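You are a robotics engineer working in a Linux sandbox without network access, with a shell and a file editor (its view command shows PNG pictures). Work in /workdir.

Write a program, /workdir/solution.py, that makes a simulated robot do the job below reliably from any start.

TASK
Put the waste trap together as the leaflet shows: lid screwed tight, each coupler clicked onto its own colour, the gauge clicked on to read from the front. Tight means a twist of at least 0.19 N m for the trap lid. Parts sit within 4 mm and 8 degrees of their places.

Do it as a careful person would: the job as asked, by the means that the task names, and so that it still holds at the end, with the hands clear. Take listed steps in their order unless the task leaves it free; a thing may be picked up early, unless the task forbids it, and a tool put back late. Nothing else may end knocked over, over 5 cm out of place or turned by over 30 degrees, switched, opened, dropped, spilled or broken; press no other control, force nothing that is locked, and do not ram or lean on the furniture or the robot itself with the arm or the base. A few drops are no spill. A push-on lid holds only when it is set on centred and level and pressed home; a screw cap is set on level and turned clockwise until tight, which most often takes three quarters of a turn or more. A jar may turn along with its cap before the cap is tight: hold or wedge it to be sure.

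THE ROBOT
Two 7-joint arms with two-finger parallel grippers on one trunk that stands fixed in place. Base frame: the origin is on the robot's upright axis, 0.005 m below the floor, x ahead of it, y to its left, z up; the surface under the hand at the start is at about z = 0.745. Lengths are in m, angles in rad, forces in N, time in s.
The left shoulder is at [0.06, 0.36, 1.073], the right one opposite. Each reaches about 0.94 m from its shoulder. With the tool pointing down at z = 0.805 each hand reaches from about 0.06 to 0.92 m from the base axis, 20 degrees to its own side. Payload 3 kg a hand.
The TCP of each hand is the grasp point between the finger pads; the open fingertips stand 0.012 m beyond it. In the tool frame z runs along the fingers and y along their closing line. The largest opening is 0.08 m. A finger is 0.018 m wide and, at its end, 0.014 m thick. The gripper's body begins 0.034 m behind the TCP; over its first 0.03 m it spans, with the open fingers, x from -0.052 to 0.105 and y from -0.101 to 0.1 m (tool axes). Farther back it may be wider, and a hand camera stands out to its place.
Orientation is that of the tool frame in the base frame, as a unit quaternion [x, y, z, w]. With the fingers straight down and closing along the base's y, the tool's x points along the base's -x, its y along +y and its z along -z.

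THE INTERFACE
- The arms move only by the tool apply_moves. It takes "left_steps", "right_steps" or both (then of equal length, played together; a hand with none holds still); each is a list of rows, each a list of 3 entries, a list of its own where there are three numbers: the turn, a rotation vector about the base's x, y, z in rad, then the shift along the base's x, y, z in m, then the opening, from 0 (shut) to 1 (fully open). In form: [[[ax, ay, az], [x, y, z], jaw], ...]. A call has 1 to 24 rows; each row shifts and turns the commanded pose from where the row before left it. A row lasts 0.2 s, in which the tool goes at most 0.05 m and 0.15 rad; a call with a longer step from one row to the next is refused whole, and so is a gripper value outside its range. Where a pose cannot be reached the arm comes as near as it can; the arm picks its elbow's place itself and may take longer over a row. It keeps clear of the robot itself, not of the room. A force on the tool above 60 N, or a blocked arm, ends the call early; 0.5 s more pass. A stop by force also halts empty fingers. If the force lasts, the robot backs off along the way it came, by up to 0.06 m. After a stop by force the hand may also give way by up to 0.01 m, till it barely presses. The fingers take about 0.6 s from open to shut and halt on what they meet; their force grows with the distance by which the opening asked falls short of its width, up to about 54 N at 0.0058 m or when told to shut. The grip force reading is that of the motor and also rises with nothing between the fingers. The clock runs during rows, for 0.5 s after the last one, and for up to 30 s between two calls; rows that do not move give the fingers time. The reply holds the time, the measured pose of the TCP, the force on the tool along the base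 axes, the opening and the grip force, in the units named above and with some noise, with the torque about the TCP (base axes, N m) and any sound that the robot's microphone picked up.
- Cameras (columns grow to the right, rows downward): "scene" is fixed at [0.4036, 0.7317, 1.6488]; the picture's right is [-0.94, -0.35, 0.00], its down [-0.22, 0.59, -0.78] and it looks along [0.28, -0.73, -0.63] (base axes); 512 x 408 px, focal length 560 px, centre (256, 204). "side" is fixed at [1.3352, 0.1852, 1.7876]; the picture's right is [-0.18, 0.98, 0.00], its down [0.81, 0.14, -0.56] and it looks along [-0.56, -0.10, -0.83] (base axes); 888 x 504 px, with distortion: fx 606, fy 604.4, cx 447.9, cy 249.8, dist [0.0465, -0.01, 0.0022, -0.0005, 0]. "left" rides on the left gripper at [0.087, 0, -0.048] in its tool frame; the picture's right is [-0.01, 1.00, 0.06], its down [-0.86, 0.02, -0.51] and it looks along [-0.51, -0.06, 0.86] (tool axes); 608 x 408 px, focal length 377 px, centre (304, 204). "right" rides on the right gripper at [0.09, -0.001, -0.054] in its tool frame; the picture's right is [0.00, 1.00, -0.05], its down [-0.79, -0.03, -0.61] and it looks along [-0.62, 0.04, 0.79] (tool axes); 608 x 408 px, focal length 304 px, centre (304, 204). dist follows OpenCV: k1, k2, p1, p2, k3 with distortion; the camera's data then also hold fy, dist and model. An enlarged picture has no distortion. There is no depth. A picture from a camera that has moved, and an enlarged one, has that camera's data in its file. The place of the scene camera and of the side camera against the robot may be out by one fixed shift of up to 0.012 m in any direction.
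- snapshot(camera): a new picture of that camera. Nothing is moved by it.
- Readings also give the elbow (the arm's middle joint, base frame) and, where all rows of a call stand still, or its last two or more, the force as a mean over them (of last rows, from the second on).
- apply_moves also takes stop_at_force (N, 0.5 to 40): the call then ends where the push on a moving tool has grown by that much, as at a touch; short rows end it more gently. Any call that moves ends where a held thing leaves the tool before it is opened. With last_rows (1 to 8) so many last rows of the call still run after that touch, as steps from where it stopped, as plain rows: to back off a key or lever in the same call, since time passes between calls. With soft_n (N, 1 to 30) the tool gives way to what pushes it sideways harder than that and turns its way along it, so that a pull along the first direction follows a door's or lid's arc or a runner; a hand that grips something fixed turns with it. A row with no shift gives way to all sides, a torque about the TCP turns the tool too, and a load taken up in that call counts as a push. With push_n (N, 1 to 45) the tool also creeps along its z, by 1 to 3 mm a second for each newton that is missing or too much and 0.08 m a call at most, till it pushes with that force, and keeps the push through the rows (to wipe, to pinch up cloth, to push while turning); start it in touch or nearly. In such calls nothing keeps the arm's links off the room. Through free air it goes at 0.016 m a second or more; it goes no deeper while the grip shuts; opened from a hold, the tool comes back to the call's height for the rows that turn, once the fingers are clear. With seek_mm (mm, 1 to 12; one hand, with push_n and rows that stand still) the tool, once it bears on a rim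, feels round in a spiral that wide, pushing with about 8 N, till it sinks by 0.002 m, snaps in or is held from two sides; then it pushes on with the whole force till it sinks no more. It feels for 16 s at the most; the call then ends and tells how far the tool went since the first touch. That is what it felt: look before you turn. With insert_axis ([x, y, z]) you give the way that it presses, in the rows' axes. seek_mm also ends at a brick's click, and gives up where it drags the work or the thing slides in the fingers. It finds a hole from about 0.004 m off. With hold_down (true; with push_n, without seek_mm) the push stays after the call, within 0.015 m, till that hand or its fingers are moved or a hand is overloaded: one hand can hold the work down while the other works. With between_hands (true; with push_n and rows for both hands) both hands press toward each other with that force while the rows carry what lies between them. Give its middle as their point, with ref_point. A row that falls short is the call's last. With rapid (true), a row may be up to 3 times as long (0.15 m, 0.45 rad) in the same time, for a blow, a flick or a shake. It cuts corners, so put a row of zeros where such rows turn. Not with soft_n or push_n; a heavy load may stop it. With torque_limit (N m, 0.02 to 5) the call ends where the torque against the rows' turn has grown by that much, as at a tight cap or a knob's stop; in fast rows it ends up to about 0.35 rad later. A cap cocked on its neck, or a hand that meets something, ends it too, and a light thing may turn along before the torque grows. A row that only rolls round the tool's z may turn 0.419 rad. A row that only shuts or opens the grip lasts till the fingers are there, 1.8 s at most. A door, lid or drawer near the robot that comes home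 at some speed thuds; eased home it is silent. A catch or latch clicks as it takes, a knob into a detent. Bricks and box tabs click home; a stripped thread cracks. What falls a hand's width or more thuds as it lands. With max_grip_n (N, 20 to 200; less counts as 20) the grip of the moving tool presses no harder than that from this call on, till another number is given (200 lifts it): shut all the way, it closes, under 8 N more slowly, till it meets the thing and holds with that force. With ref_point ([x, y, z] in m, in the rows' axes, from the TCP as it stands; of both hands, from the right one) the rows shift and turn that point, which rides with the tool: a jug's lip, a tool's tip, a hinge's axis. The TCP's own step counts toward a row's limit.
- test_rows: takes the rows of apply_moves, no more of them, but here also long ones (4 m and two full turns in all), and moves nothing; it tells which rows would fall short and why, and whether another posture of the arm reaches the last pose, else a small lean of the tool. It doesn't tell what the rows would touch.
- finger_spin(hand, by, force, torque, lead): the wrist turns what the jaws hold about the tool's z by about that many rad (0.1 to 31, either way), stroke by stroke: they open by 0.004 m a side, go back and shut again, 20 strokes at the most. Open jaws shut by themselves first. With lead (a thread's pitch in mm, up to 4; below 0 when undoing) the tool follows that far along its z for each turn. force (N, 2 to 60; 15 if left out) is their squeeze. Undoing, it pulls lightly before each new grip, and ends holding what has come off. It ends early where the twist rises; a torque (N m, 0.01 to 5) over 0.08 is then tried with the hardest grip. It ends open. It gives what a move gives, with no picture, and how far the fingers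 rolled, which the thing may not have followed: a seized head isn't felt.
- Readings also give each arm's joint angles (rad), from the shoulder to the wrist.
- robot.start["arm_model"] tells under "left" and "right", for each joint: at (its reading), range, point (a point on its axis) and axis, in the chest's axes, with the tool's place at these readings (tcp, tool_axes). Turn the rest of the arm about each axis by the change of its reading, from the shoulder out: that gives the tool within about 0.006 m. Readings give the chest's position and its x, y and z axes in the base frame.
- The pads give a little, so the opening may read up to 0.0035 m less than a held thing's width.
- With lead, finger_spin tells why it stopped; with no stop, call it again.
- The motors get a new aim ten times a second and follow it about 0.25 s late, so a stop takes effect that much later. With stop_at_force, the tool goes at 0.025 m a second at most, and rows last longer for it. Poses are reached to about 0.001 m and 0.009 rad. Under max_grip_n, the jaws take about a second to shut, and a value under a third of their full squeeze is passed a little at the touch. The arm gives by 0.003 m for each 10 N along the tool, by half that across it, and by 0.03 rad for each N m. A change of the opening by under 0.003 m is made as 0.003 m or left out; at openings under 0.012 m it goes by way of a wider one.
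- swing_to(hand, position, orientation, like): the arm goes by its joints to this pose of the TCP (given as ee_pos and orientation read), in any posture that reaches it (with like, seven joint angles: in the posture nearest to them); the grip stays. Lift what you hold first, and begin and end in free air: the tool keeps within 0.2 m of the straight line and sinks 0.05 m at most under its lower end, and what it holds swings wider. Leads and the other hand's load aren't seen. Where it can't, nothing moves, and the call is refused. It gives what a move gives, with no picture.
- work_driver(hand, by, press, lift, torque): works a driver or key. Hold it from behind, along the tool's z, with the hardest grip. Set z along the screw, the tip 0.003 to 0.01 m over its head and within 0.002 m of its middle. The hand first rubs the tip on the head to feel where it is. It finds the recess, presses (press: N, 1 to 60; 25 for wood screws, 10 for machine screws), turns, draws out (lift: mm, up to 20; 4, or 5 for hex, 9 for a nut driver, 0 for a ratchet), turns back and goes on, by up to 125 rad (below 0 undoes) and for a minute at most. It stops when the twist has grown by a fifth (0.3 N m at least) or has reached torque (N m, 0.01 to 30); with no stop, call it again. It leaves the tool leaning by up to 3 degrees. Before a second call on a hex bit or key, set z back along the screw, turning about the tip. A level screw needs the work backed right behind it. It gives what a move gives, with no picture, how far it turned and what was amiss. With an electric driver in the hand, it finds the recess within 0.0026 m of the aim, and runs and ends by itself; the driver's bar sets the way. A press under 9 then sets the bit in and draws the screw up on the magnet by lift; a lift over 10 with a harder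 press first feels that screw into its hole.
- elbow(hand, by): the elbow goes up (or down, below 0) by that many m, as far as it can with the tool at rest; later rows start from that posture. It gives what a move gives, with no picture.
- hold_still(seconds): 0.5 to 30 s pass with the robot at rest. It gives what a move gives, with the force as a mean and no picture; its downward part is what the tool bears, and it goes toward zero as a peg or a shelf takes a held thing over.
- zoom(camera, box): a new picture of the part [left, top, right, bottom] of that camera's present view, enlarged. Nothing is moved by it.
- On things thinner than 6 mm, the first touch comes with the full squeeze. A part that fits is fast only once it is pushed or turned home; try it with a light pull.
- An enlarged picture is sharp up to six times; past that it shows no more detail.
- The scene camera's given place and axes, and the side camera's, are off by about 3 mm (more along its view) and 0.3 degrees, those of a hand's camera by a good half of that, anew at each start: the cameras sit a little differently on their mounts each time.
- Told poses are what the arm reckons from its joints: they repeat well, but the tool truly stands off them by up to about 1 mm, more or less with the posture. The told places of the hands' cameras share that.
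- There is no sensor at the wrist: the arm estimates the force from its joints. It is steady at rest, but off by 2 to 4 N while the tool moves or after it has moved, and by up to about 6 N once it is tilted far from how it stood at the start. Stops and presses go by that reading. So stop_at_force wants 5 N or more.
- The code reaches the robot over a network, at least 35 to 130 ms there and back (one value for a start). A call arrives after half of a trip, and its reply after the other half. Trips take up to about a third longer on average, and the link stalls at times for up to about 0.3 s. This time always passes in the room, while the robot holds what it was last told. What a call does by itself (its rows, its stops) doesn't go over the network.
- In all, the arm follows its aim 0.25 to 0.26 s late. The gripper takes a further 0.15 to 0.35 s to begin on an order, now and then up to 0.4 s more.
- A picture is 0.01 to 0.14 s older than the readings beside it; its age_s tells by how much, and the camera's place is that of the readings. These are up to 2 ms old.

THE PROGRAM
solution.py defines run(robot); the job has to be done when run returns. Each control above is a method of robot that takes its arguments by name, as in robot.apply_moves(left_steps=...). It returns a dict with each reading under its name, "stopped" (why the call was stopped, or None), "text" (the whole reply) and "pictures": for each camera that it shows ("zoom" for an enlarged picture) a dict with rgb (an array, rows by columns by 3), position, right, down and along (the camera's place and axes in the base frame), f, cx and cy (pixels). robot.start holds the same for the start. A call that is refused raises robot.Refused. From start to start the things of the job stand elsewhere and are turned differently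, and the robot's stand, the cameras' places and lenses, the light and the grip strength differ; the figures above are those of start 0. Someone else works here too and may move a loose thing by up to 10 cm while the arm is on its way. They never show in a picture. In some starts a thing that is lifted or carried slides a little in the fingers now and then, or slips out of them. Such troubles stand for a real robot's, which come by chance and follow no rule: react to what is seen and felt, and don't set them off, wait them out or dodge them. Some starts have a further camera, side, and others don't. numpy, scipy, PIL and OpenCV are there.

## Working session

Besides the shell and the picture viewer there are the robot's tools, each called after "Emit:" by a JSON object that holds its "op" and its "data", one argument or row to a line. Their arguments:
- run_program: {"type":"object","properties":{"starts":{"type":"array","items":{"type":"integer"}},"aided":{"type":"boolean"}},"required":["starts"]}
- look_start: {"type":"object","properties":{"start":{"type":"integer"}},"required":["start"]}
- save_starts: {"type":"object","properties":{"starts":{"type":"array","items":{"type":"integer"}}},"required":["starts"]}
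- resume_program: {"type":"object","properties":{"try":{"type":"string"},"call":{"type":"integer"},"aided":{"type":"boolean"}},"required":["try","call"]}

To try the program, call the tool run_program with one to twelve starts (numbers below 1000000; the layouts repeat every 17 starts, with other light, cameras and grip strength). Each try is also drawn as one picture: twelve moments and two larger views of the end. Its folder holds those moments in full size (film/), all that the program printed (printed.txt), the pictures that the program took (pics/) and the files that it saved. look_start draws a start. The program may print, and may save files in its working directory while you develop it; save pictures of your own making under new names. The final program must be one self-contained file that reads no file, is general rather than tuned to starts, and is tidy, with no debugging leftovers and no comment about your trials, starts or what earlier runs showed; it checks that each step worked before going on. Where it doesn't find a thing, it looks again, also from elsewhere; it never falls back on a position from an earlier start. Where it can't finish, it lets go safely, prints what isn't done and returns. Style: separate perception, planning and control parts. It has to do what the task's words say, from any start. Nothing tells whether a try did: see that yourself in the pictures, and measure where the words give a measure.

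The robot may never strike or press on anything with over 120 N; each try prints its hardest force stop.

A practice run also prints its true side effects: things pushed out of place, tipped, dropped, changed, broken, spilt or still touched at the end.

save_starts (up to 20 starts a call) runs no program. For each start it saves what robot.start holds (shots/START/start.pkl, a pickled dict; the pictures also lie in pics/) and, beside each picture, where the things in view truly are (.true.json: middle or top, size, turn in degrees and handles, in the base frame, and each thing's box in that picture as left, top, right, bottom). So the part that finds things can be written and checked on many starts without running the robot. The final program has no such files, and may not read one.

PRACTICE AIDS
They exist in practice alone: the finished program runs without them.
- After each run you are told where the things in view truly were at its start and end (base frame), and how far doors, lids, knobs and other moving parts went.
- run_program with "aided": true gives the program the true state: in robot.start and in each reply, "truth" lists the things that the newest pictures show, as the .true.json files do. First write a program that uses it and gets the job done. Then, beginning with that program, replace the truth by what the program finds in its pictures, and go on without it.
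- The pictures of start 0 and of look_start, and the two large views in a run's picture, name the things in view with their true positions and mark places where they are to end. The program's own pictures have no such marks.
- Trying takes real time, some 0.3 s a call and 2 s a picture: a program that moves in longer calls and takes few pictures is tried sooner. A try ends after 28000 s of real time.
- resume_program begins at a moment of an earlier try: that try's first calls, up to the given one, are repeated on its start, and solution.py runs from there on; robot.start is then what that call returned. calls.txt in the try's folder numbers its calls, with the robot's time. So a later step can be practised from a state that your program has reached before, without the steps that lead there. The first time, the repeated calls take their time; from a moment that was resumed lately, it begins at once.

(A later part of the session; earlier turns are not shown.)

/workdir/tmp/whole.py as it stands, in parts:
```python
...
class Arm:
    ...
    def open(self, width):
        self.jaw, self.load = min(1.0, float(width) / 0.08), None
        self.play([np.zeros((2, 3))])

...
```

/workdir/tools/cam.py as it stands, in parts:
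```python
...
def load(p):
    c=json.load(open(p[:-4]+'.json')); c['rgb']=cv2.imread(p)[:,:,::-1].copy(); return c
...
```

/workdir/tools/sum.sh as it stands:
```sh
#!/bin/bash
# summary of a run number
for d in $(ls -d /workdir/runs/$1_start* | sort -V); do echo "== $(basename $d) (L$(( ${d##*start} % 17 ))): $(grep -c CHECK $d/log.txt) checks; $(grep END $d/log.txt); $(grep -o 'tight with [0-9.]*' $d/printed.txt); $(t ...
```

```bash
cd /workdir && cat dev/debug.py tools/build.sh tools/ed.py tools/lib.py tools/mont.py; tools/sum.sh 033
```

```text
# ---------------- debug wrapper ----------------
import pickle, time, traceback, functools
np.set_printoptions(precision=1, suppress=True, linewidth=200)
_N={'holder':'waste trap holder','jar':'waste jar','ball':'float ball','basket':'strainer basket','filter':'pleated filter','lid':'trap lid','red coupler':'hose coupler','white coupler':'hose coupler','gauge':'vacuum gauge'}
class _D: calls=0; truth=[]; f=None; t=0; views=[]; pics=0; fits=[]; t0=0
def _log(*a):
    if _D.f is None: _D.f=open('log.txt','w')
    print('%d %.0fs'%(_D.calls,_D.t),*a,file=_D.f,flush=True)
def _nm(b): return next((n for n,s in SHAPES.items() if s is b.shape),'?')
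def _err(b):
    n=_nm(b); n={'jar in pocket':'jar','ball behind glass':'ball','filter top':'filter'}.get(n,n)
    c=b.world(UP*SHAPES[n].height/2); ts=[t for t in _D.truth if t['name']==_N[n]]
    if not ts: return 'at %s y%.0f'%(c*1000,np.degrees(yaw_of(b.pose)))
    t=min(ts,key=lambda t:np.linalg.norm(c-t['centre']))
    return 'err %s'%((c-t['centre'])*1000)+(' dy%.1f'%np.degrees(wrap(yaw_of(b.pose)-np.radians(t['yaw']))) if n in('holder','jar','lid','gauge') else '')+(' lean %.1f/%s'%(np.degrees(lean_of(b.pose)),t['tilt']) if t['tilt'] or lean_of(b.pose)>0.01 else '')
def _draw(view,b,tag):
    g=view.rgb.copy(); s=Sighting(b,view)
    if len(s.points):
        for u,o in zip(view.project(s.points),s.edge_agreement(s.points,0.7*MM)>0.25): cv2.circle(g,tuple(np.round(u*16).astype(int).tolist()),22,(0,255,0) if o else (255,0,255),-1,cv2.LINE_AA,4)
    cv2.imwrite('v%04d_%s.jpg'%(_D.calls,tag.replace(' ','')),g[...,::-1])
def _hook(owner,name):
    def deco(g):
        old=owner[name] if isinstance(owner,dict) else getattr(owner,name)
        def new(*a,**k): return g(old,*a,**k)
        owner.__setitem__(name,new) if isinstance(owner,dict) else setattr(owner,name,new)
    return deco
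@_hook(Link,'call')
def _(old,s,c,**k):
    r=old(s,c,**k); _D.calls+=1; _D.t=r.get('time_s',_D.t)
    if r.get('pictures'): _D.truth=r.get('truth') or []; _D.pics+=1
    x=[l[:150] for l in r['text'].split('\n') if not l.startswith(('left_','right_','chest','time_s','left joints','right joints','stops so','taken')) and 'as much as was asked' not in l]
    if x and c in('apply_moves','swing_to'): _log('   !',x)
    return r
@_hook(globals(),'fit')
def _(old,b,v,*a,**k):
    f=old(b,v,*a,**k); _D.fits.append((f,v,b)); _D.fits=_D.fits[-4:]; return f
def _dump(tag):
    f,v,b=_D.fits[-1]
    pickle.dump(dict(body=(_nm(b),b.pose,b.scale),truth=_D.truth,views=[(w.rgb,w.pose,w.focal,w.centre,[(_nm(o),o.pose,o.scale,o.shape.solids[0].y if _nm(o)=='?' else 0) for o in w.blockers]) for w in v]),open('d%04d_%s.pkl'%(_D.calls,tag.replace(' ','')),'wb'))
@_hook(globals(),'find')
def _(old,a,v,*r,**k):
    f=old(a,v,*r,**k); _log('  find',_nm(f.body),'q%.2f'%f.quality,f.body.middle*1000,'lean %.0f'%np.degrees(lean_of(f.body.pose))); return f
@_hook(globals(),'calibrate')
def _(old,b,v,m):
    f=old(b,v,m); _log('  calib',_nm(b),len(v),'q%.2f s%.3f'%(f.quality,f.body.scale),m.error[:3,3]*1000,rotvec_of(m.error[:3,:3])*1000,_err(f.body)); return f
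@_hook(Scene,'look')
def _(old,s,arm,name,views,*a,**k):
    n=len(views)
    try: return old(s,arm,name,views,*a,**k)
    finally:
        if len(views)>n:
            f=_D.fits[-1][0]; j=judge(f.body,views[-1:]); _draw(views[-1],f.body,name)
            if min(f.quality,j.quality)<0.55: _dump(name)
            _log('  look',name,len(views),'e%.2f c%.2f last%.2f sh%.2f'%(f.edges,f.colour,j.quality,Sighting(f.body,views[-1]).share),_err(f.body))
        else: _log('  look',name,'hidden')
@_hook(Scene,'inspect')
def _(old,s,name,g):
    r=old(s,name,g); f,v,_=_D.fits[-1]; b=s.bodies[name] if r else f.body
    for i,w in enumerate(v): _draw(w,b,'insp%d'%i)
    _dump('insp'); _log('  INSPECT',name,r,['%.2f'%f.quality for f,_,_ in _D.fits[-2:]],_err(b)); return r
@_hook(Job,'peel_off_lid')
def _(old,s,arm):
    old(s,arm); f=_D.fits[-1][0]; _log('  peel q%.2f gap %.1f'%(f.presence,1000*(arm.width/2-abs(apply(inverse(arm.pose),f.body.middle)[1])-f.body.shape.radius*f.body.scale)),'lean %.2f'%np.arccos(-arm.pose[2,2]))
@_hook(Scene,'look_at_load')
def _(old,s,arm,*a,**k):
    b=arm.held
    try: return old(s,arm,*a,**k)
    finally:
        _draw(_D.fits[-1][1][0],arm.held,'load'); q=[f.quality for f,_,_ in _D.fits[-2:]]
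        if min(q)<0.6: _dump('load')
        _log('  load q%.2f/%.2f'%tuple(q),'moved',(arm.held.middle-b.middle)*1000,_err(arm.held))
def _state(a): return 'F%s tw%.2f w%.1f z%.1f strain%s q1 %.1f'%(np.array(a.reading('contact_force')),a.twist,a.width*1000,a.pose[2,3]*1000,(a.pose[:3,3]-a.aim)*1000,a.reading('joint angles')[0]-Posture(a.side,a.pose).joints[0])
for _n in ('lower','press','seek','close','rock'):
    @_hook(Arm,_n)
    def _(old,s,*a,_n=_n,**k):
        r=old(s,*a,**k); _log('  ',_n,(s.pose[:3,3]-a[0][:3,3])*1000 if _n=='lower' else '',_state(s)); return r
@_hook(Job,'twist_lid')
def _(old,s,arm,ang,**k):
    y=wound_yaw(arm.side,arm.pose); r=old(s,arm,ang,**k); _log('   twist %.2f'%(y-wound_yaw(arm.side,arm.pose)),_state(arm)); return r
@_hook(Job,'plan')
def _(old,s,p):
    t=old(s,p); _log('PLAN',p.name,t.side,'tilt %.1f cost %.1f'%(t.tilt,t.cost),'' if t.stopover is None else 'via %s'%(t.stopover[:2,3]*1000)); return t
@_hook(Job,'check')
def _(old,s,p,*a,**k):
    try: return old(s,p,*a,**k)
    finally:
        o=inverse(s.scene.seat(p))@s.scene.bodies[p.name].pose; _log('CHECK',p.name,o[:3,3]*1000,'yaw %.1f'%np.degrees(yaw_of(o)))
@_hook(Trouble,'__init__')
def _(old,s,*a): old(s,*a); _log('TROUBLE',*a)
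@_hook(globals(),'run')
def _(old,robot):
    t=time.time(); c=time.process_time()
    try: old(robot)
    except Exception: _log(traceback.format_exc()); print('CRASH',traceback.format_exc()[-400:])
    _log('END pics',_D.pics,'real %.0f cpu %.0f'%(time.time()-t,time.process_time()-c))
#!/bin/bash
cd /workdir; cat $(ls dev/p[0-9]*.py | LC_ALL=C sort) > solution.py; [ "$1" = final ] || cat dev/debug.py >> solution.py; python3 -c "import ast;ast.parse(open('solution.py').read())"; wc -l solution.py
import glob
def rep(old,new,count=1):
    hits=[f for f in glob.glob('/workdir/dev/p[0-9]*.py')+['/workdir/dev/debug.py'] if old in open(f).read()]
    assert len(hits)==1,(hits,old[:60])
    s=open(hits[0]).read(); assert s.count(old)==count,(s.count(old),old[:60])
    open(hits[0],'w').write(s.replace(old,new))
def between(a,b,new):
    hits=[f for f in glob.glob('/workdir/dev/p[0-9]*.py')+['/workdir/dev/debug.py'] if a in open(f).read()]
    assert len(hits)==1,(hits,a)
    s=open(hits[0]).read(); assert s.count(a)==1,a; i=s.index(a); j=s.index(b,i+1) if b else len(s)
    open(hits[0],'w').write(s[:i]+new+s[j:])
import sys,pickle,time,glob
sys.path.insert(0,'/workdir/tools')
from mont import mont
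src=''.join(open(f).read() for f in sorted(glob.glob('/workdir/dev/p[0-9]*.py')))
open('/workdir/tmp/whole.py','w').write(src)
sys.path.insert(0,'/workdir/tmp')
from whole import *
import whole
np.set_printoptions(precision=4,suppress=True,linewidth=160)
NAMES={'waste trap holder':'holder','waste jar':'jar','float ball':'ball','strainer basket':'basket','pleated filter':'filter','trap lid':'lid','red':'red coupler','white':'white coupler','vacuum gauge':'gauge'}
def draw(view,bodies,edges=False,k=1):
    g=view.rgb.copy()
    if edges: p=view.edges[0]; g[p[:,1],p[:,0]]=(255,255,0)
    g=cv2.resize(g,None,fx=k,fy=k)
    for b in bodies:
        s=Sighting(b,view)
        if not len(s.points): continue
        ok=s.edge_agreement(s.points,0.7*MM)>0.25
        for u,o in zip(view.project(s.points),ok): cv2.circle(g,tuple(np.round(((u+.5)*k-.5)*16).astype(int)),20,(0,255,0) if o else (255,0,255),-1,cv2.LINE_AA,4)
    return g
def dataset(path):
    D,T=pickle.load(open(path,'rb')); M={h:Mount() for h in('left','right')}; V={}
    for d in D:
        v=View(d['pic'],M[d['hand']],[Body(Shape(finger_blocks(d['w'])),pose_of(d['R'],d['p']))]); v.hand=d['hand']
        V.setdefault(NAMES.get(d['tag'],d['tag']),[]).append(v)
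    C=sorted([k for k in T if isinstance(k,tuple)],key=lambda k:k[1])
    if C: T['white'],T['red']=T[C[0]],T[C[-1]]
    s=T['waste trap holder']['size'][0]/0.170
    B={NAMES[n]:Body(SHAPES[NAMES[n]],standing(np.array(t['centre'])-s*SHAPES[NAMES[n]].middle,np.radians(t['yaw'])),s) for n,t in T.items() if n in NAMES}
    return V,B,M
import sys, numpy as np
from PIL import Image, ImageDraw
def mont(files,out,cols=3,scale=1.0,labels=None):
    ims=[Image.open(f).convert('RGB') if isinstance(f,str) else Image.fromarray(f) for f in files]
    ims=[i.resize((int(i.width*scale),int(i.height*scale)),Image.LANCZOS) for i in ims]
    w=max(i.width for i in ims);h=max(i.height for i in ims)
    rows=(len(ims)+cols-1)//cols
    M=Image.new('RGB',(w*cols,h*rows))
    d=ImageDraw.Draw(M)
    for k,i in enumerate(ims):
        M.paste(i,((k%cols)*w,(k//cols)*h))
        t=labels[k] if labels else (files[k][-34:] if isinstance(files[k],str) else str(k))
        d.text(((k%cols)*w+2,(k//cols)*h+2),t,fill=(255,0,255))
    M.save(out)
if __name__=='__main__':
    mont(sys.argv[4:],sys.argv[1],int(sys.argv[2]),float(sys.argv[3]))
== 033_start104 (L2): 2 checks; 176 333s END pics 75 real 397 cpu 100; ; Not done: basket, filter, lid, red coupler, white coupler, gauge.
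91 156s    ! ['heard: thud', 'stopped in row 7 (left hand): the held thing left the tool; the commanded pose is now the measured o
91 156s TROUBLE it slipped out of the fingers
117 202s   INSPECT basket False ['0.02', '0.02'] err [ 56.4 -79.9  -3.8] lean 88.1/109
134 238s   INSPECT basket False ['0.11', '0.12'] err [-253.8 -485.    -8.7] lean 87.1/109
143 252s   INSPECT basket False ['0.08', '0.10'] err [-262.9 -158.4    0.6] lean 9.6/109
156 270s   INSPECT basket False ['0.00', '0.00'] err [ 221.5 -874.5   -4.1] lean 85.0/109
175 328s   INSPECT basket False ['0.04', '0.04'] err [-324.6   85.2   -5.8] lean 85.6/109
175 328s TROUBLE the basket is not to be found
== 033_start105 (L3): 8 checks; 414 730s END pics 139 real 847 cpu 90; tight with 1.01; The waste trap is together.
45 106s TROUBLE it slipped out of the fingers
72 156s   INSPECT jar True ['0.74', '0.73'] err [ 0.4  1.2 -0.9] dy-92.5 lean 90.0/90
149 274s TROUBLE the basket is not where it was expected
177 327s   INSPECT basket True ['0.74', '0.74'] err [ 0.8  0.5 -0.1] lean 85.0/84
== 033_start106 (L4): 8 checks; 367 599s END pics 113 real 717 cpu 83; tight with 0.88; The waste trap is together.
== 033_start107 (L5): 8 checks; 376 651s END pics 127 real 734 cpu 81; tight with 0.62; The waste trap is together.
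40 93s TROUBLE the jar is not where it was expected
64 138s   INSPECT jar True ['0.77', '0.78'] err [-0.4  0.  -0.3] dy-0.1
159 270s TROUBLE the lid is not where it was expected
187 320s   INSPECT lid True ['0.89', '0.89'] err [ 0.2 -0.4 -0.7] dy0.0
== 033_start108 (L6): 8 checks; 570 978s END pics 199 real 969 cpu 102; tight with 0.80; The waste trap is together.
255 444s TROUBLE the red coupler is not where it was expected
281 502s   INSPECT red coupler True ['0.93', '0.93'] err [-0.3  0.3  0.1]
289 516s TROUBLE the fingers met something
315 559s   INSPECT red coupler True ['0.92', '0.92'] err [0.2 0.2 0.1]
323 575s TROUBLE the fingers met something
349 617s   INSPECT red coupler True ['0.93', '0.93'] err [-0.8  0.9  0.2]
357 634s TROUBLE the fingers met something
383 675s   INSPECT red coupler True ['0.93', '0.93'] err [-0.5  1.   0.3]
== 033_start109 (L7): 9 checks; 391 654s END pics 132 real 748 cpu 80; tight with 0.87; The waste trap is together.
283 475s TROUBLE it does not sit right
304 513s   INSPECT red coupler True ['0.92', '0.92'] err [-0.7  1.2 -1.2]
== 033_start111 (L9): 8 checks; 351 569s END pics 110 real 731 cpu 78; tight with 0.79; The waste trap is together.
== 033_start112 (L10): 0 checks; 58 127s END pics 26 real 198 cpu 46; ; Not done: jar, ball, basket, filter, lid, red coupler, white coupler, gauge.
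57 117s TROUBLE not found: filter
== 033_start113 (L11): 4 checks; 497 861s END pics 217 real 795 cpu 117; ; Not done: filter, lid, red coupler, white coupler, gauge.
131 242s TROUBLE it does not sit right
155 285s   INSPECT filter True ['1.00', '1.00'] err [ 0.1 -0.2  0.3]
166 304s TROUBLE the filter is not where it was expected
188 341s   INSPECT filter True ['0.98', '0.99'] err [ 0.  -0.2  0.3]
199 360s TROUBLE the filter is not where it was expected
221 396s   INSPECT filter True ['1.00', '1.00'] err [ 0.1 -0.2  0.4]
232 414s TROUBLE the filter is not where it was expected
254 451s   INSPECT filter True ['1.00', '1.00'] err [ 0.1 -0.2  0.3]
== 033_start114 (L12): 8 checks; 400 696s END pics 135 real 787 cpu 88; tight with 0.73; The waste trap is together.
49 106s TROUBLE the jar is not where it was expected
76 159s   INSPECT jar True ['0.76', '0.76'] err [ 0.3 -0.7 -0.5] dy0.4
145 264s    ! ['heard: thud']
== 033_start115 (L13): 8 checks; 410 743s END pics 128 real 889 cpu 74; tight with 0.72; The waste trap is together.
62 154s TROUBLE the holder is not where it was expected
95 214s   INSPECT jar True ['0.65', '0.71'] err [ 1.  -0.3 -0.2] dy0.5
== 033_start116 (L14): 8 checks; 377 627s END pics 117 real 749 cpu 71; tight with 0.80; The waste trap is together.
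104 191s    ! ['heard: thud']
```

```bash
cd /workdir && cat runs/033_start112/log.txt | cut -c1-200; ls runs/033_start112 runs/033_start112/pics | head -80
```

```text
9 13s   find filter q0.50 [ 906.5 -198.3  766.9] lean 0
21 30s   calib filter 6 q0.00 s0.891 [0. 0. 0.] [0. 0. 0.] err [ 338.5 -783.3   -7.5]
21 30s   find lid q0.84 [820.5  80.2 762. ] lean 0
34 56s   calib lid 6 q0.92 s1.055 [-0.4 -1.1  2.7] [ 0.4 -2.4  4.5] err [0.5 1.6 0.3] dy-0.2
34 56s   find filter q0.23 [ 884.7 -159.   774.4] lean 0
34 56s   find ball q0.94 [592.1 484.3 771. ] lean 0
34 56s   find jar q0.60 [685.3 615.9 803.3] lean 0
34 56s   find gauge q0.83 [822.9 -15.2 766.9] lean 0
34 56s   find basket q0.71 [711.6 514.7 777. ] lean 0
34 56s   find holder q0.79 [741.  273.9 783.2] lean 0
34 56s   find red coupler q0.70 [694.5  67.2 766.9] lean 0
34 56s   find white coupler q0.78 [709.2  10.8 766.9] lean 0
47 97s   find filter q0.14 [ 887.5 -122.8  774.4] lean 0
57 117s   find filter q0.11 [ 863.6 -121.6  774.4] lean 0
57 117s TROUBLE not found: filter
58 127s END pics 26 real 198 cpu 46
runs/033_start112:
calls.txt
film
film.png
log.txt
pics
printed.txt
solution.py

runs/033_start112/pics:
000_left.json
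000_left.png
000_right.json
000_right.png
000_scene.json
000_scene.png
000_side.json
000_side.png
003_left.json
003_left.png
006_left.json
006_left.png
008_right.json
008_right.png
011_right.json
011_right.png
013_zoom.json
013_zoom.png
016_zoom.json
016_zoom.png
018_zoom.json
018_zoom.png
021_zoom.json
021_zoom.png
023_zoom.json
023_zoom.png
026_zoom.json
026_zoom.png
030_zoom.json
030_zoom.png
033_zoom.json
033_zoom.png
035_zoom.json
035_zoom.png
038_zoom.json
038_zoom.png
040_zoom.json
040_zoom.png
043_zoom.json
043_zoom.png
046_left.json
046_left.png
048_left.json
048_left.png
050_left.json
050_left.png
054_right.json
054_right.png
057_right.json
057_right.png
059_right.json
059_right.png
063_left.json
063_left.png
065_left.json
065_left.png
069_right.json
069_right.png
071_right.json
071_right.png
```

```bash
cd /workdir && grep -n -B16 -A22 "TROUBLE it does not sit right" runs/033_start113/log.txt | cut -c1-170; echo; grep -n -B16 -A6 "TROUBLE it does not sit right" runs/033_start109/log.txt | cut -c1-170
```

```text
54-105 203s   look basket 1 e0.84 c1.00 last0.84 sh1.00 err [-0.2  0.2 -0.2]
55-107 205s   look basket 2 e0.84 c1.00 last0.84 sh1.00 err [0.1 0.1 0.3]
56-107 205s CHECK basket [ 0.5  0.6 -0. ] yaw 0.0
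57-107 205s PLAN filter left tilt -0.2 cost 0.2 
58-111 214s   look filter 1 e0.92 c1.00 last0.92 sh1.00 err [ 0.7 -0.5 -0.2]
59-113 216s   look filter 2 e0.93 c1.00 last0.95 sh1.00 err [ 0.9 -0.7 -0.4]
60-114 219s    lower [-0.8  0.2 -0.3] F[-0.7 -0.9  1.5] tw0.00 w53.8 z789.5 strain[-0.8  0.2 -0.3] q1 0.3
61-115 219s   look filter 3 e0.93 c1.00 last0.94 sh0.80 err [ 0.8 -0.6 -0.3]
62-116 221s    close  F[-0.8 -1.   1.2] tw0.01 w33.0 z789.5 strain[-0.8  0.2 -0.3] q1 0.3
63-119 229s   look basket 1 e0.84 c1.00 last0.84 sh1.00 err [-0.3  0.2 -0.2]
64-121 231s   look basket 2 e0.85 c0.96 last0.88 sh1.00 err [-0.3  0.3 -0.4]
65-123 233s   look basket 3 e0.86 c0.97 last0.87 sh0.78 err [-0.3  0.2 -0.4]
66-124 233s   load q0.85/0.87 moved [0.1 0.3 0.2] err [-0.1  0.1  0.4]
67-126 238s    lower [0.2 0.3 1.2] F[-0.3  0.1  5.1] tw0.23 w33.0 z878.7 strain[0.2 0.3 1.2] q1 -0.2
68-129 241s   look filter 1 e1.00 c1.00 last1.00 sh1.00 err [ 0.2 -0.1  0.4]
69-131 242s   look filter 2 e1.00 c1.00 last1.00 sh1.00 err [ 0.1 -0.1  0.5]
70:131 242s TROUBLE it does not sit right
71-131 242s CHECK filter [-4.   0.   0.4] yaw 0.0
72-145 267s   INSPECT holder True ['0.80', '0.75'] err [-0.3 -0.4  0.3] dy0.0
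73-155 285s   INSPECT filter True ['1.00', '1.00'] err [ 0.1 -0.2  0.3]
74-163 297s PLAN filter right tilt 0.4 cost 1.6 
75-166 304s TROUBLE the filter is not where it was expected
76-166 304s   look filter 1 e0.00 c0.00 last0.00 sh0.00 err [ 0.1 -0.2  0.3]
77-178 324s   INSPECT holder True ['0.80', '0.76'] err [-0.1 -0.1  0.3] dy0.1
78-188 341s   INSPECT filter True ['0.98', '0.99'] err [ 0.  -0.2  0.3]
79-196 352s PLAN filter right tilt 0.4 cost 1.6 
80-199 360s TROUBLE the filter is not where it was expected
81-199 360s   look filter 1 e0.00 c0.00 last0.00 sh0.00 err [ 0.  -0.2  0.3]
82-211 379s   INSPECT holder True ['0.78', '0.76'] err [-0.4 -0.2  0.3] dy0.1
83-221 396s   INSPECT filter True ['1.00', '1.00'] err [ 0.1 -0.2  0.4]
84-229 407s PLAN filter right tilt 0.4 cost 1.7 
85-232 414s TROUBLE the filter is not where it was expected
86-232 414s   look filter 1 e0.00 c0.00 last0.00 sh0.00 err [ 0.1 -0.2  0.4]
87-244 434s   INSPECT holder True ['0.79', '0.75'] err [-0.2 -0.2  0.3] dy0.0
88-254 451s   INSPECT filter True ['1.00', '1.00'] err [ 0.1 -0.2  0.3]
89-262 462s PLAN filter right tilt 0.4 cost 1.6 
90-265 470s TROUBLE the filter is not where it was expected
91-265 470s   look filter 1 e0.00 c0.00 last0.00 sh0.00 err [ 0.1 -0.2  0.3]
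92-277 489s   INSPECT holder True ['0.78', '0.75'] err [-0.3 -0.4  0.3] dy0.1

146-259 446s   look red coupler 1 e0.97 c0.92 last0.97 sh1.00 err [-0.3  0.6 -1.5]
147-261 448s   look red coupler 2 e0.97 c0.90 last0.98 sh1.00 err [-0.1  0.7 -1.1]
148-262 452s    lower [0.  0.6 0.9] F[ 1.1 -1.6  1.6] tw0.30 w36.8 z756.7 strain[0.  0.6 0.9] q1 -0.2
149-263 452s   look red coupler 3 e0.94 c0.92 last0.92 sh0.92 err [-0.3  0.5 -1.7]
150-264 454s    close  F[ 0.7 -1.6  1.9] tw0.29 w16.0 z757.1 strain[0.  0.5 1.3] q1 -0.2
151-266 458s   look lid 1 e0.88 c0.98 last0.88 sh1.00 err [-0.3  0.6 -0.2] dy0.5
152-268 459s   look lid 2 e0.88 c0.99 last0.90 sh1.00 err [-0.8 -0.1 -1.4] dy0.5
153-270 461s   look lid 3 e0.88 c0.99 last0.88 sh0.71 err [-0.8 -0.  -1.4] dy0.6
154-271 461s   load q0.90/0.88 moved [-0.1 -0.1 -0. ] err [-0.4  0.6 -1.6]
155-273 465s    lower [0.2 0.2 4.2] F[0.6 0.8 7.1] tw0.35 w16.0 z890.4 strain[0.2 0.2 4.2] q1 -0.2
156-275 468s    press  F[ 1.7 -0.2 10.3] tw0.37 w16.0 z890.4 strain[1.2 0.2 7.2] q1 -0.2
157-276 469s    press  F[ 3.1 -0.3 17.6] tw0.33 w16.0 z890.2 strain[ 2.1 -0.  11.8] q1 -0.2
158-277 470s    ! ['heard: snap']
159-277 470s    press  F[ 3.4 -1.1 20.9] tw0.31 w16.0 z889.3 strain[ 3.1 -0.1 14.5] q1 -0.2
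160-281 474s   look red coupler 1 e0.95 c0.98 last0.95 sh1.00 err [-0.2  1.8  0.5]
161-283 475s   look red coupler 2 e0.95 c0.96 last0.96 sh1.00 err [-0.   2.5  1.5]
162:283 475s TROUBLE it does not sit right
163-283 475s CHECK red coupler [-1.9 -1.9  2.9] yaw 89.9
164-295 495s   INSPECT holder True ['0.63', '0.67'] err [-0.3  0.7 -0.2] dy0.5
165-304 513s   INSPECT red coupler True ['0.92', '0.92'] err [-0.7  1.2 -1.2]
166-305 513s   look red coupler 1 e0.97 c0.96 last0.97 sh1.00 err [-1.   0.8 -0.5]
167-307 516s   look red coupler 2 e0.96 c0.95 last0.96 sh1.00 err [-1.   0.8 -0.6]
168-307 516s CHECK red coupler [-0.4 -1.1  0.8] yaw 90.3
```

```bash
cd /workdir/runs/033_start112/pics && python3 /workdir/tools/mont.py /workdir/tmp/m.png 3 0.8 000_scene.png 003_left.png 006_left.png 050_left.png 063_left.png 065_left.png
```

```text
(no output)
```

View /workdir/tmp/m.png

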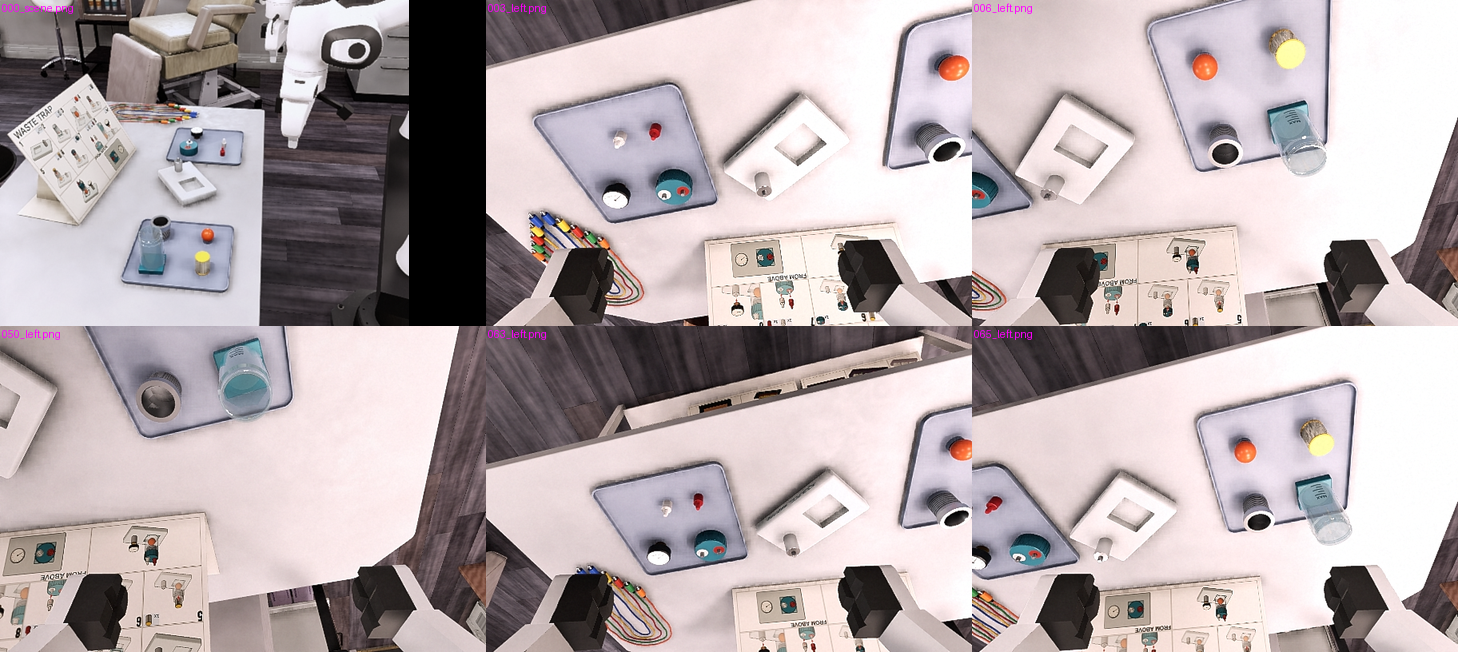

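```bash
cd /workdir && python3 -c "
import cv2,numpy as np
im=cv2.imread('runs/033_start112/pics/006_left.png')[...,::-1]
x,y=int((1290-972)/0.8),int(55/0.8)
print(im[y-2:y+3,x-2:x+3].reshape(-1,3).mean(0), cv2.cvtColor(im[y:y+1,x:x+1].copy(),cv2.COLOR_RGB2HSV))
x,y=int((1205-972)/0.8),int(68/0.8)
print(im[y-2:y+3,x-2:x+3].reshape(-1,3).mean(0), cv2.cvtColor(im[y:y+1,x:x+1].copy(),cv2.COLOR_RGB2HSV))
"; ls shots | head -30; ls shots/0 shots/0/pics; cat shots/0/pics/000_left.true.json | head -c 900; ls runs | tr '\n' ' '
```

```text
[254.68 254.8  170.4 ] [[[ 30  83 255]]]
[252.28 136.    79.24] [[[ 10 183 252]]]
0
1
10
1000
11
12
13
14
15
16
17
19
2
20004
3
4
5
555555
6
7
8
9
shots/0:
pics
start.pkl

shots/0/pics:
000_left.json
000_left.png
000_left.true.json
000_right.json
000_right.png
000_right.true.json
000_scene.json
000_scene.png
000_scene.true.json
000_side.json
000_side.png
000_side.true.json
{"time_s": 0.0, "things": [{"name": "waste trap holder", "centre": [0.792, -0.277, 0.779], "size": [0.167, 0.108, 0.068], "yaw": -84.0, "tilt": 0, "foot_top_z": [0.745, 0.813]}, {"name": "waste jar", "centre": [0.906, 0.067, 0.798], "size": [0.055, 0.055, 0.098], "yaw": -102.0, "tilt": 0, "foot_top_z": [0.749, 0.847], "box": [0, 351, 61, 408]}, {"name": "float ball", "centre": [0.761, -0.005, 0.769], "size": [0.031, 0.031, 0.031], "yaw": -105.0, "tilt": 0, "foot_top_z": [0.753, 0.784]}, {"name": "strainer basket", "centre": [0.878, -0.037, 0.774], "size": [0.049, 0.049, 0.049], "yaw": -105.0, "tilt": 0, "foot_top_z": [0.749, 0.798]}, {"name": "pleated filter", "centre": [0.789, 0.099, 0.771], "size": [0.033, 0.033, 0.044], "yaw": -105.0, "tilt": 0, "foot_top_z": [0.749, 0.793], "box": [3, 308, 46, 346]}, {"name": "trap lid", "centre": [0.766, -0.467, 0.767], "size": [0.059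, 0.059, 0.035]002_start0 003_start0 004_start15 005_start15 006_start15 007_start15 008_start15 009_start15 010_start15 011_start15 013_start9 014_start10 014_start9 015_start15 016_start15 017_start15 018_start0 018_start1 018_start11 018_start12 018_start13 018_start2 018_start3 018_start4 018_start5 018_start6 018_start7 018_start8 019_start15 020_start0 020_start13 020_start15 021_start13 022_start0 022_start13 022_start15 022_start16 023_start102 023_start103 023_start104 023_start105 023_start106 023_start107 023_start108 023_start109 023_start110 023_start16 024_start108 025_start109 026_start109 027_start109 028_start109 029_start109 030_start109 031_start109 032_start109 033_start104 033_start105 033_start106 033_start107 033_start108 033_start109 033_start111 033_start112 033_start113 033_start114 033_start115 033_start116 
```

```bash
cd /workdir && python3 -c "
import pickle,glob
f=sorted(glob.glob('runs/033_start113/d0155*'))[0]
for t in pickle.load(open(f,'rb'))['truth']: print(t['name'],t['centre'],t['yaw'],t['tilt'],t['foot_top_z'])
f=sorted(glob.glob('runs/033_start113/d0145*'))[0]
for t in pickle.load(open(f,'rb'))['truth']: print(t['name'],t['centre'],t['yaw'],t['tilt'],t['foot_top_z'],t['size'])
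"; sed -n 20,56p runs/033_start113/log.txt | cut -c1-150; grep -h "CHECK filter" runs/033_*/log.txt runs/023_*/log.txt | cut -d' ' -f3-; python3 tools/mont.py tmp/m.png 3 0.7 runs/033_start113/v0124_load.jpg runs/033_start113/v0129_filter.jpg runs/033_start113/v0155_insp1.jpg
```

```text
waste trap holder [0.804, -0.005, 0.776] -111.0 0 [0.741, 0.811]
waste jar [0.814, 0.025, 0.804] -111.0 0 [0.753, 0.855]
float ball [0.812, 0.018, 0.783] 95.0 26 [0.759, 0.807]
strainer basket [0.815, 0.026, 0.84] -179.0 0 [0.814, 0.865]
pleated filter [0.815, 0.027, 0.841] 82.0 0 [0.818, 0.864]
trap lid [0.839, -0.264, 0.763] -87.0 0 [0.745, 0.782]
hose coupler [0.72, -0.26, 0.761] -87.0 0 [0.745, 0.777]
hose coupler [0.723, -0.316, 0.761] -87.0 0 [0.745, 0.777]
vacuum gauge [0.829, -0.361, 0.761] -87.0 0 [0.745, 0.777]
jar tray [0.758, 0.227, 0.747] -87.0 0 [0.741, 0.753]
waste trap leaflet [1.104, -0.001, 0.874] -80.0 0 [0.741, 1.006]
fittings tray [0.784, -0.313, 0.747] -87.0 0 [0.741, 0.753]
waste trap holder [0.804, -0.005, 0.776] -111.0 0 [0.741, 0.811] [0.173, 0.112, 0.07]
waste jar [0.814, 0.025, 0.804] -111.0 0 [0.753, 0.855] [0.057, 0.057, 0.102]
float ball [0.812, 0.018, 0.783] 95.0 26 [0.759, 0.807] [0.032, 0.032, 0.032]
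strainer basket [0.815, 0.026, 0.84] -179.0 0 [0.814, 0.865] [0.051, 0.051, 0.051]
pleated filter [0.815, 0.027, 0.841] 82.0 0 [0.818, 0.864] [0.034, 0.034, 0.046]
trap lid [0.839, -0.264, 0.763] -87.0 0 [0.745, 0.782] [0.061, 0.061, 0.037]
hose coupler [0.72, -0.26, 0.761] -87.0 0 [0.745, 0.777] [0.016, 0.016, 0.031]
hose coupler [0.723, -0.316, 0.761] -87.0 0 [0.745, 0.777] [0.016, 0.016, 0.031]
vacuum gauge [0.829, -0.361, 0.761] -87.0 0 [0.745, 0.777] [0.044, 0.044, 0.031]
jar tray [0.758, 0.227, 0.747] -87.0 0 [0.741, 0.753] [0.222, 0.255, 0.012]
fittings tray [0.784, -0.313, 0.747] -87.0 0 [0.741, 0.753] [0.222, 0.255, 0.012]
waste trap leaflet [1.104, -0.001, 0.874] -80.0 0 [0.741, 1.006] [0.42, 0.193, 0.265]
51 110s   look holder 3 e0.81 c1.00 last0.92 sh0.67 err [-0.  -0.1 -0.5] dy-0.4
52 110s   load q0.42/0.63 moved [-0.1  0.4 -2.9] err [-0.7  0.3 -3.4] dy0.4 lean 2.7/0
54 114s    lower [-1.1  0.3  9.5] F[ 1.5 -0.7  0.4] tw0.19 w55.4 z845.5 strain[0. 0. 0.] q1 -0.0
55 131s    ! ['the left tool went since the first touch: [0.0003, 0.001, -0.0014]']
55 131s    seek  F[-0.7  0.2  9.9] tw0.20 w55.4 z836.0 strain[0. 0. 5.] q1 -0.0
57 133s    lower [ 0.   0.1 -0.1] F[ 1.  -2.7  3.7] tw0.14 w55.4 z835.9 strain[ 0.   0.1 -0.1] q1 -0.0
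60 137s   look jar 1 e0.83 c1.00 last0.83 sh1.00 err [0.6 0.9 1.3] dy0.1
62 138s   look jar 2 e0.80 c1.00 last0.78 sh0.91 err [0.2 0.6 0.1] dy-0.0
62 138s CHECK jar [-0.5 -1.6  0. ] yaw 0.0
62 138s PLAN ball left tilt -0.2 cost 0.1 
65 145s   look ball 1 e1.00 c1.00 last1.00 sh1.00 err [-0.   0.2  1.1]
67 147s   look ball 2 e1.00 c1.00 last1.00 sh1.00 err [ 0.1 -0.4  0.1]
68 151s    lower [ 0.9  0.8 -0.1] F[ 2.3 -0.4  1.1] tw0.09 w52.2 z768.2 strain[ 0.9  0.8 -0.1] q1 0.2
69 151s   look ball 3 e1.00 c1.00 last1.00 sh0.63 err [ 0.1 -0.3  0.2]
70 154s    close  F[ 2.2 -0.4  1.1] tw0.09 w30.7 z768.3 strain[0.9 0.9 0. ] q1 0.2
73 161s   look holder 1 e0.76 c0.93 last0.76 sh1.00 err [ 0.2 -0.3 -0.3] dy-0.0
75 163s   look holder 2 e0.73 c0.95 last0.71 sh1.00 err [ 0.1 -0.2 -0.4] dy0.0
77 165s   look holder 3 e0.73 c0.95 last0.72 sh0.95 err [ 0.1 -0.2 -0.5] dy0.0
78 165s   load q0.97/0.97 moved [-0.1  0.2  0. ] err [-0.3 -0.3 -0. ] lean 0.4/4
80 169s    lower [-0.1 -0.4  1.1] F[ 2.4 -0.5  3.7] tw0.26 w30.7 z868.8 strain[-0.1 -0.4  1.1] q1 -0.2
83 171s   look ball 1 e0.53 c0.90 last0.53 sh1.00 err [ 0.6 -0.1  0.7] lean 0.0/26
85 173s   look ball 2 e0.74 c0.95 last0.95 sh1.00 err [ 0.3 -0.1  0. ] lean 0.0/26
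85 173s CHECK ball [4.5 0.7 0. ] yaw 0.0
85 173s PLAN basket left tilt -0.2 cost 0.2 
88 179s   look basket 1 e0.91 c0.40 last0.69 sh1.00 err [ 0.5 -0.2  0.4]
90 182s   look basket 2 e0.91 c0.56 last0.90 sh1.00 err [ 0.2 -0.2  0.4]
91 184s    lower [-0.3 -0.1 -0.2] F[ 0.7 -1.7  0.3] tw0.20 w70.7 z795.4 strain[-0.3 -0.1 -0.2] q1 0.0
92 184s   look basket 3 e0.90 c0.63 last0.89 sh0.74 err [ 0.2 -0.2  0.3]
93 187s    close  F[ 1.  -1.6  0.4] tw0.17 w49.9 z795.4 strain[-0.2 -0.1 -0.2] q1 0.0
95 191s   look holder 1 e0.73 c0.92 last0.73 sh0.95 err [ 0.3 -0.5 -0.3] dy0.0
97 193s   look holder 2 e0.72 c0.95 last0.71 sh0.96 err [ 0.1 -0.4 -0.7] dy0.0
99 195s   look holder 3 e0.71 c0.93 last0.68 sh0.89 err [ 0.1 -0.3 -0.7] dy0.0
100 195s   load q0.89/0.93 moved [-0.   0.3  0.1] err [-0.  -0.1 -0.5]
102 201s    lower [ 0.3 -0.8  0.3] F[ 1.1 -1.2 -0.7] tw0.27 w49.9 z868.8 strain[ 0.3 -0.8  0.3] q1 -0.2
105 203s   look basket 1 e0.84 c1.00 last0.84 sh1.00 err [-0.2  0.2 -0.2]
107 205s   look basket 2 e0.84 c1.00 last0.84 sh1.00 err [0.1 0.1 0.3]
107 205s CHECK basket [ 0.5  0.6 -0. ] yaw 0.0
CHECK filter [-0.6  0.2  0. ] yaw -0.0
CHECK filter [-0.3 -0.1 -0. ] yaw 0.0
CHECK filter [-0.1  1.3  0. ] yaw 0.0
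CHECK filter [0.6 0.6 0. ] yaw -0.0
CHECK filter [-0.3 -0.2  0. ] yaw 0.0
CHECK filter [-1.   0.2  0. ] yaw -0.0
CHECK filter [-4.   0.   0.4] yaw 0.0
CHECK filter [-0.2  0.2  0. ] yaw -0.0
CHECK filter [ 0.8 -0.8  0. ] yaw -0.0
CHECK filter [-0.5 -0.2  0. ] yaw -0.0
CHECK filter [ 0.8  0.6 -0. ] yaw -0.0
CHECK filter [-0.5 -0.1 -0. ] yaw 0.0
CHECK filter [ 0.2 -0.4  0.2] yaw -0.0
CHECK filter [-1.1 -0.9  0.6] yaw -0.0
CHECK filter [-0.6 -0.9  0.6] yaw 0.0
CHECK filter [ 1.6 -0.8 -0.1] yaw -0.0
CHECK filter [-1.4  0.4  1.1] yaw 0.0
CHECK filter [ 0.8  2.3 -1.1] yaw -0.0
CHECK filter [ 1.   0.  -0.4] yaw 0.0
```

View /workdir/tmp/m.png

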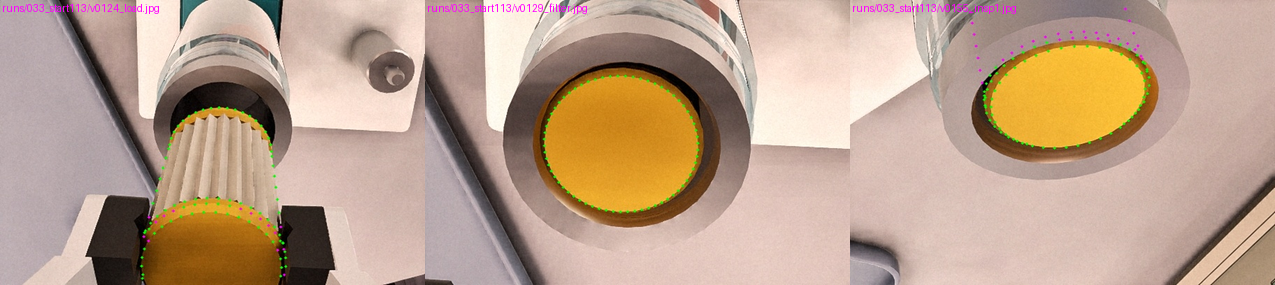

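```bash
cd /workdir && awk '$1>=250 && $1<=325' runs/033_start108/log.txt | cut -c1-150;  awk '$1>=480 && $1<=500' runs/033_start108/log.txt | cut -c1-150; python3 tools/mont.py tmp/m.png 3 0.7 runs/033_start108/v0281_insp0.jpg runs/033_start108/v0286*.jpg runs/033_start108/v0288*.jpg $(ls runs/033_start108/pics/*_left.png runs/033_start108/pics/*_right.png | sort | tail -2) runs/033_start108/v049*red*.jpg
```

```text
250 436s   look lid 2 e0.88 c0.92 last0.88 sh0.89 err [ 0.2  1.  -0.2] dy-0.2 lean 0.9/0
250 436s CHECK lid [-0.2  0.8  0.8] yaw 131.8
250 436s PLAN red coupler left tilt -0.2 cost 0.2 
253 442s   look red coupler 1 e0.96 c0.96 last0.96 sh1.00 err [ 0.3  0.3 -0.3]
255 444s TROUBLE the red coupler is not where it was expected
255 444s   look red coupler 2 e0.47 c0.48 last0.00 sh1.00 err [ 48.3 -22.7  -0.4]
267 464s   INSPECT holder True ['0.62', '0.81'] err [ 0.4  0.7 -0.7] dy0.2
273 473s   find red coupler q0.78 [643.  -31.9 760.4] lean 0
273 473s   find red coupler q0.50 [647.4 -25.1 752.1] lean 90
281 502s   INSPECT red coupler True ['0.93', '0.93'] err [-0.3  0.3  0.1]
281 502s PLAN red coupler left tilt -0.2 cost 0.1 
286 511s   look red coupler 1 e0.95 c0.90 last0.95 sh1.00 err [-0.   0.4 -0.1]
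288 513s   look red coupler 2 e0.93 c0.91 last0.91 sh1.00 err [ 0.2 -0.  -0.8]
289 516s    lower [ 0.3 -1.2  3.7] F[ 2.  -0.2 -1. ] tw-0.05 w36.7 z763.8 strain[0. 0. 0.] q1 -0.0
289 516s TROUBLE the fingers met something
301 536s   INSPECT holder True ['0.63', '0.80'] err [ 0.3  0.7 -0.7] dy0.2
315 559s   INSPECT red coupler True ['0.92', '0.92'] err [0.2 0.2 0.1]
315 559s PLAN red coupler left tilt -0.2 cost 0.1 
320 569s   look red coupler 1 e0.95 c0.90 last0.95 sh1.00 err [ 0.3  0.2 -0.2]
322 572s   look red coupler 2 e0.93 c0.93 last0.92 sh1.00 err [ 0.5 -0.1 -0.6]
323 575s    lower [ 0.8 -1.3  3.6] F[ 0.8 -0.7  1.5] tw-0.03 w36.7 z763.9 strain[0. 0. 0.] q1 -0.0
323 575s TROUBLE the fingers met something
485 850s   INSPECT red coupler True ['0.93', '0.93'] err [-0.6  0.7  0.2]
485 850s PLAN red coupler left tilt -0.2 cost 0.1 
490 860s   look red coupler 1 e0.93 c0.90 last0.93 sh1.00 err [-0.4  0.6  0. ]
492 862s   look red coupler 2 e0.94 c0.91 last0.92 sh1.00 err [-0.3  0.5 -0.1]
493 866s    lower [ 0.6 -0.   2.9] F[-1.8  1.6  3.8] tw0.01 w36.7 z763.7 strain[ 0.6 -0.   2.9] q1 -0.0
494 866s   look red coupler 3 e0.94 c0.89 last0.94 sh0.52 err [-0.2  0.5 -0.3]
495 867s    close  F[0.5 1.7 2.6] tw-0.05 w15.7 z763.9 strain[1.8 0.2 3.1] q1 -0.0
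497 871s   look lid 1 e0.92 c0.82 last0.92 sh1.00 err [ 0.3  0.6 -0.8] dy-0.2 lean 0.9/0
499 873s   look lid 2 e0.93 c0.88 last0.95 sh1.00 err [ 0.4  0.6 -0.8] dy-0.3 lean 0.9/0
```

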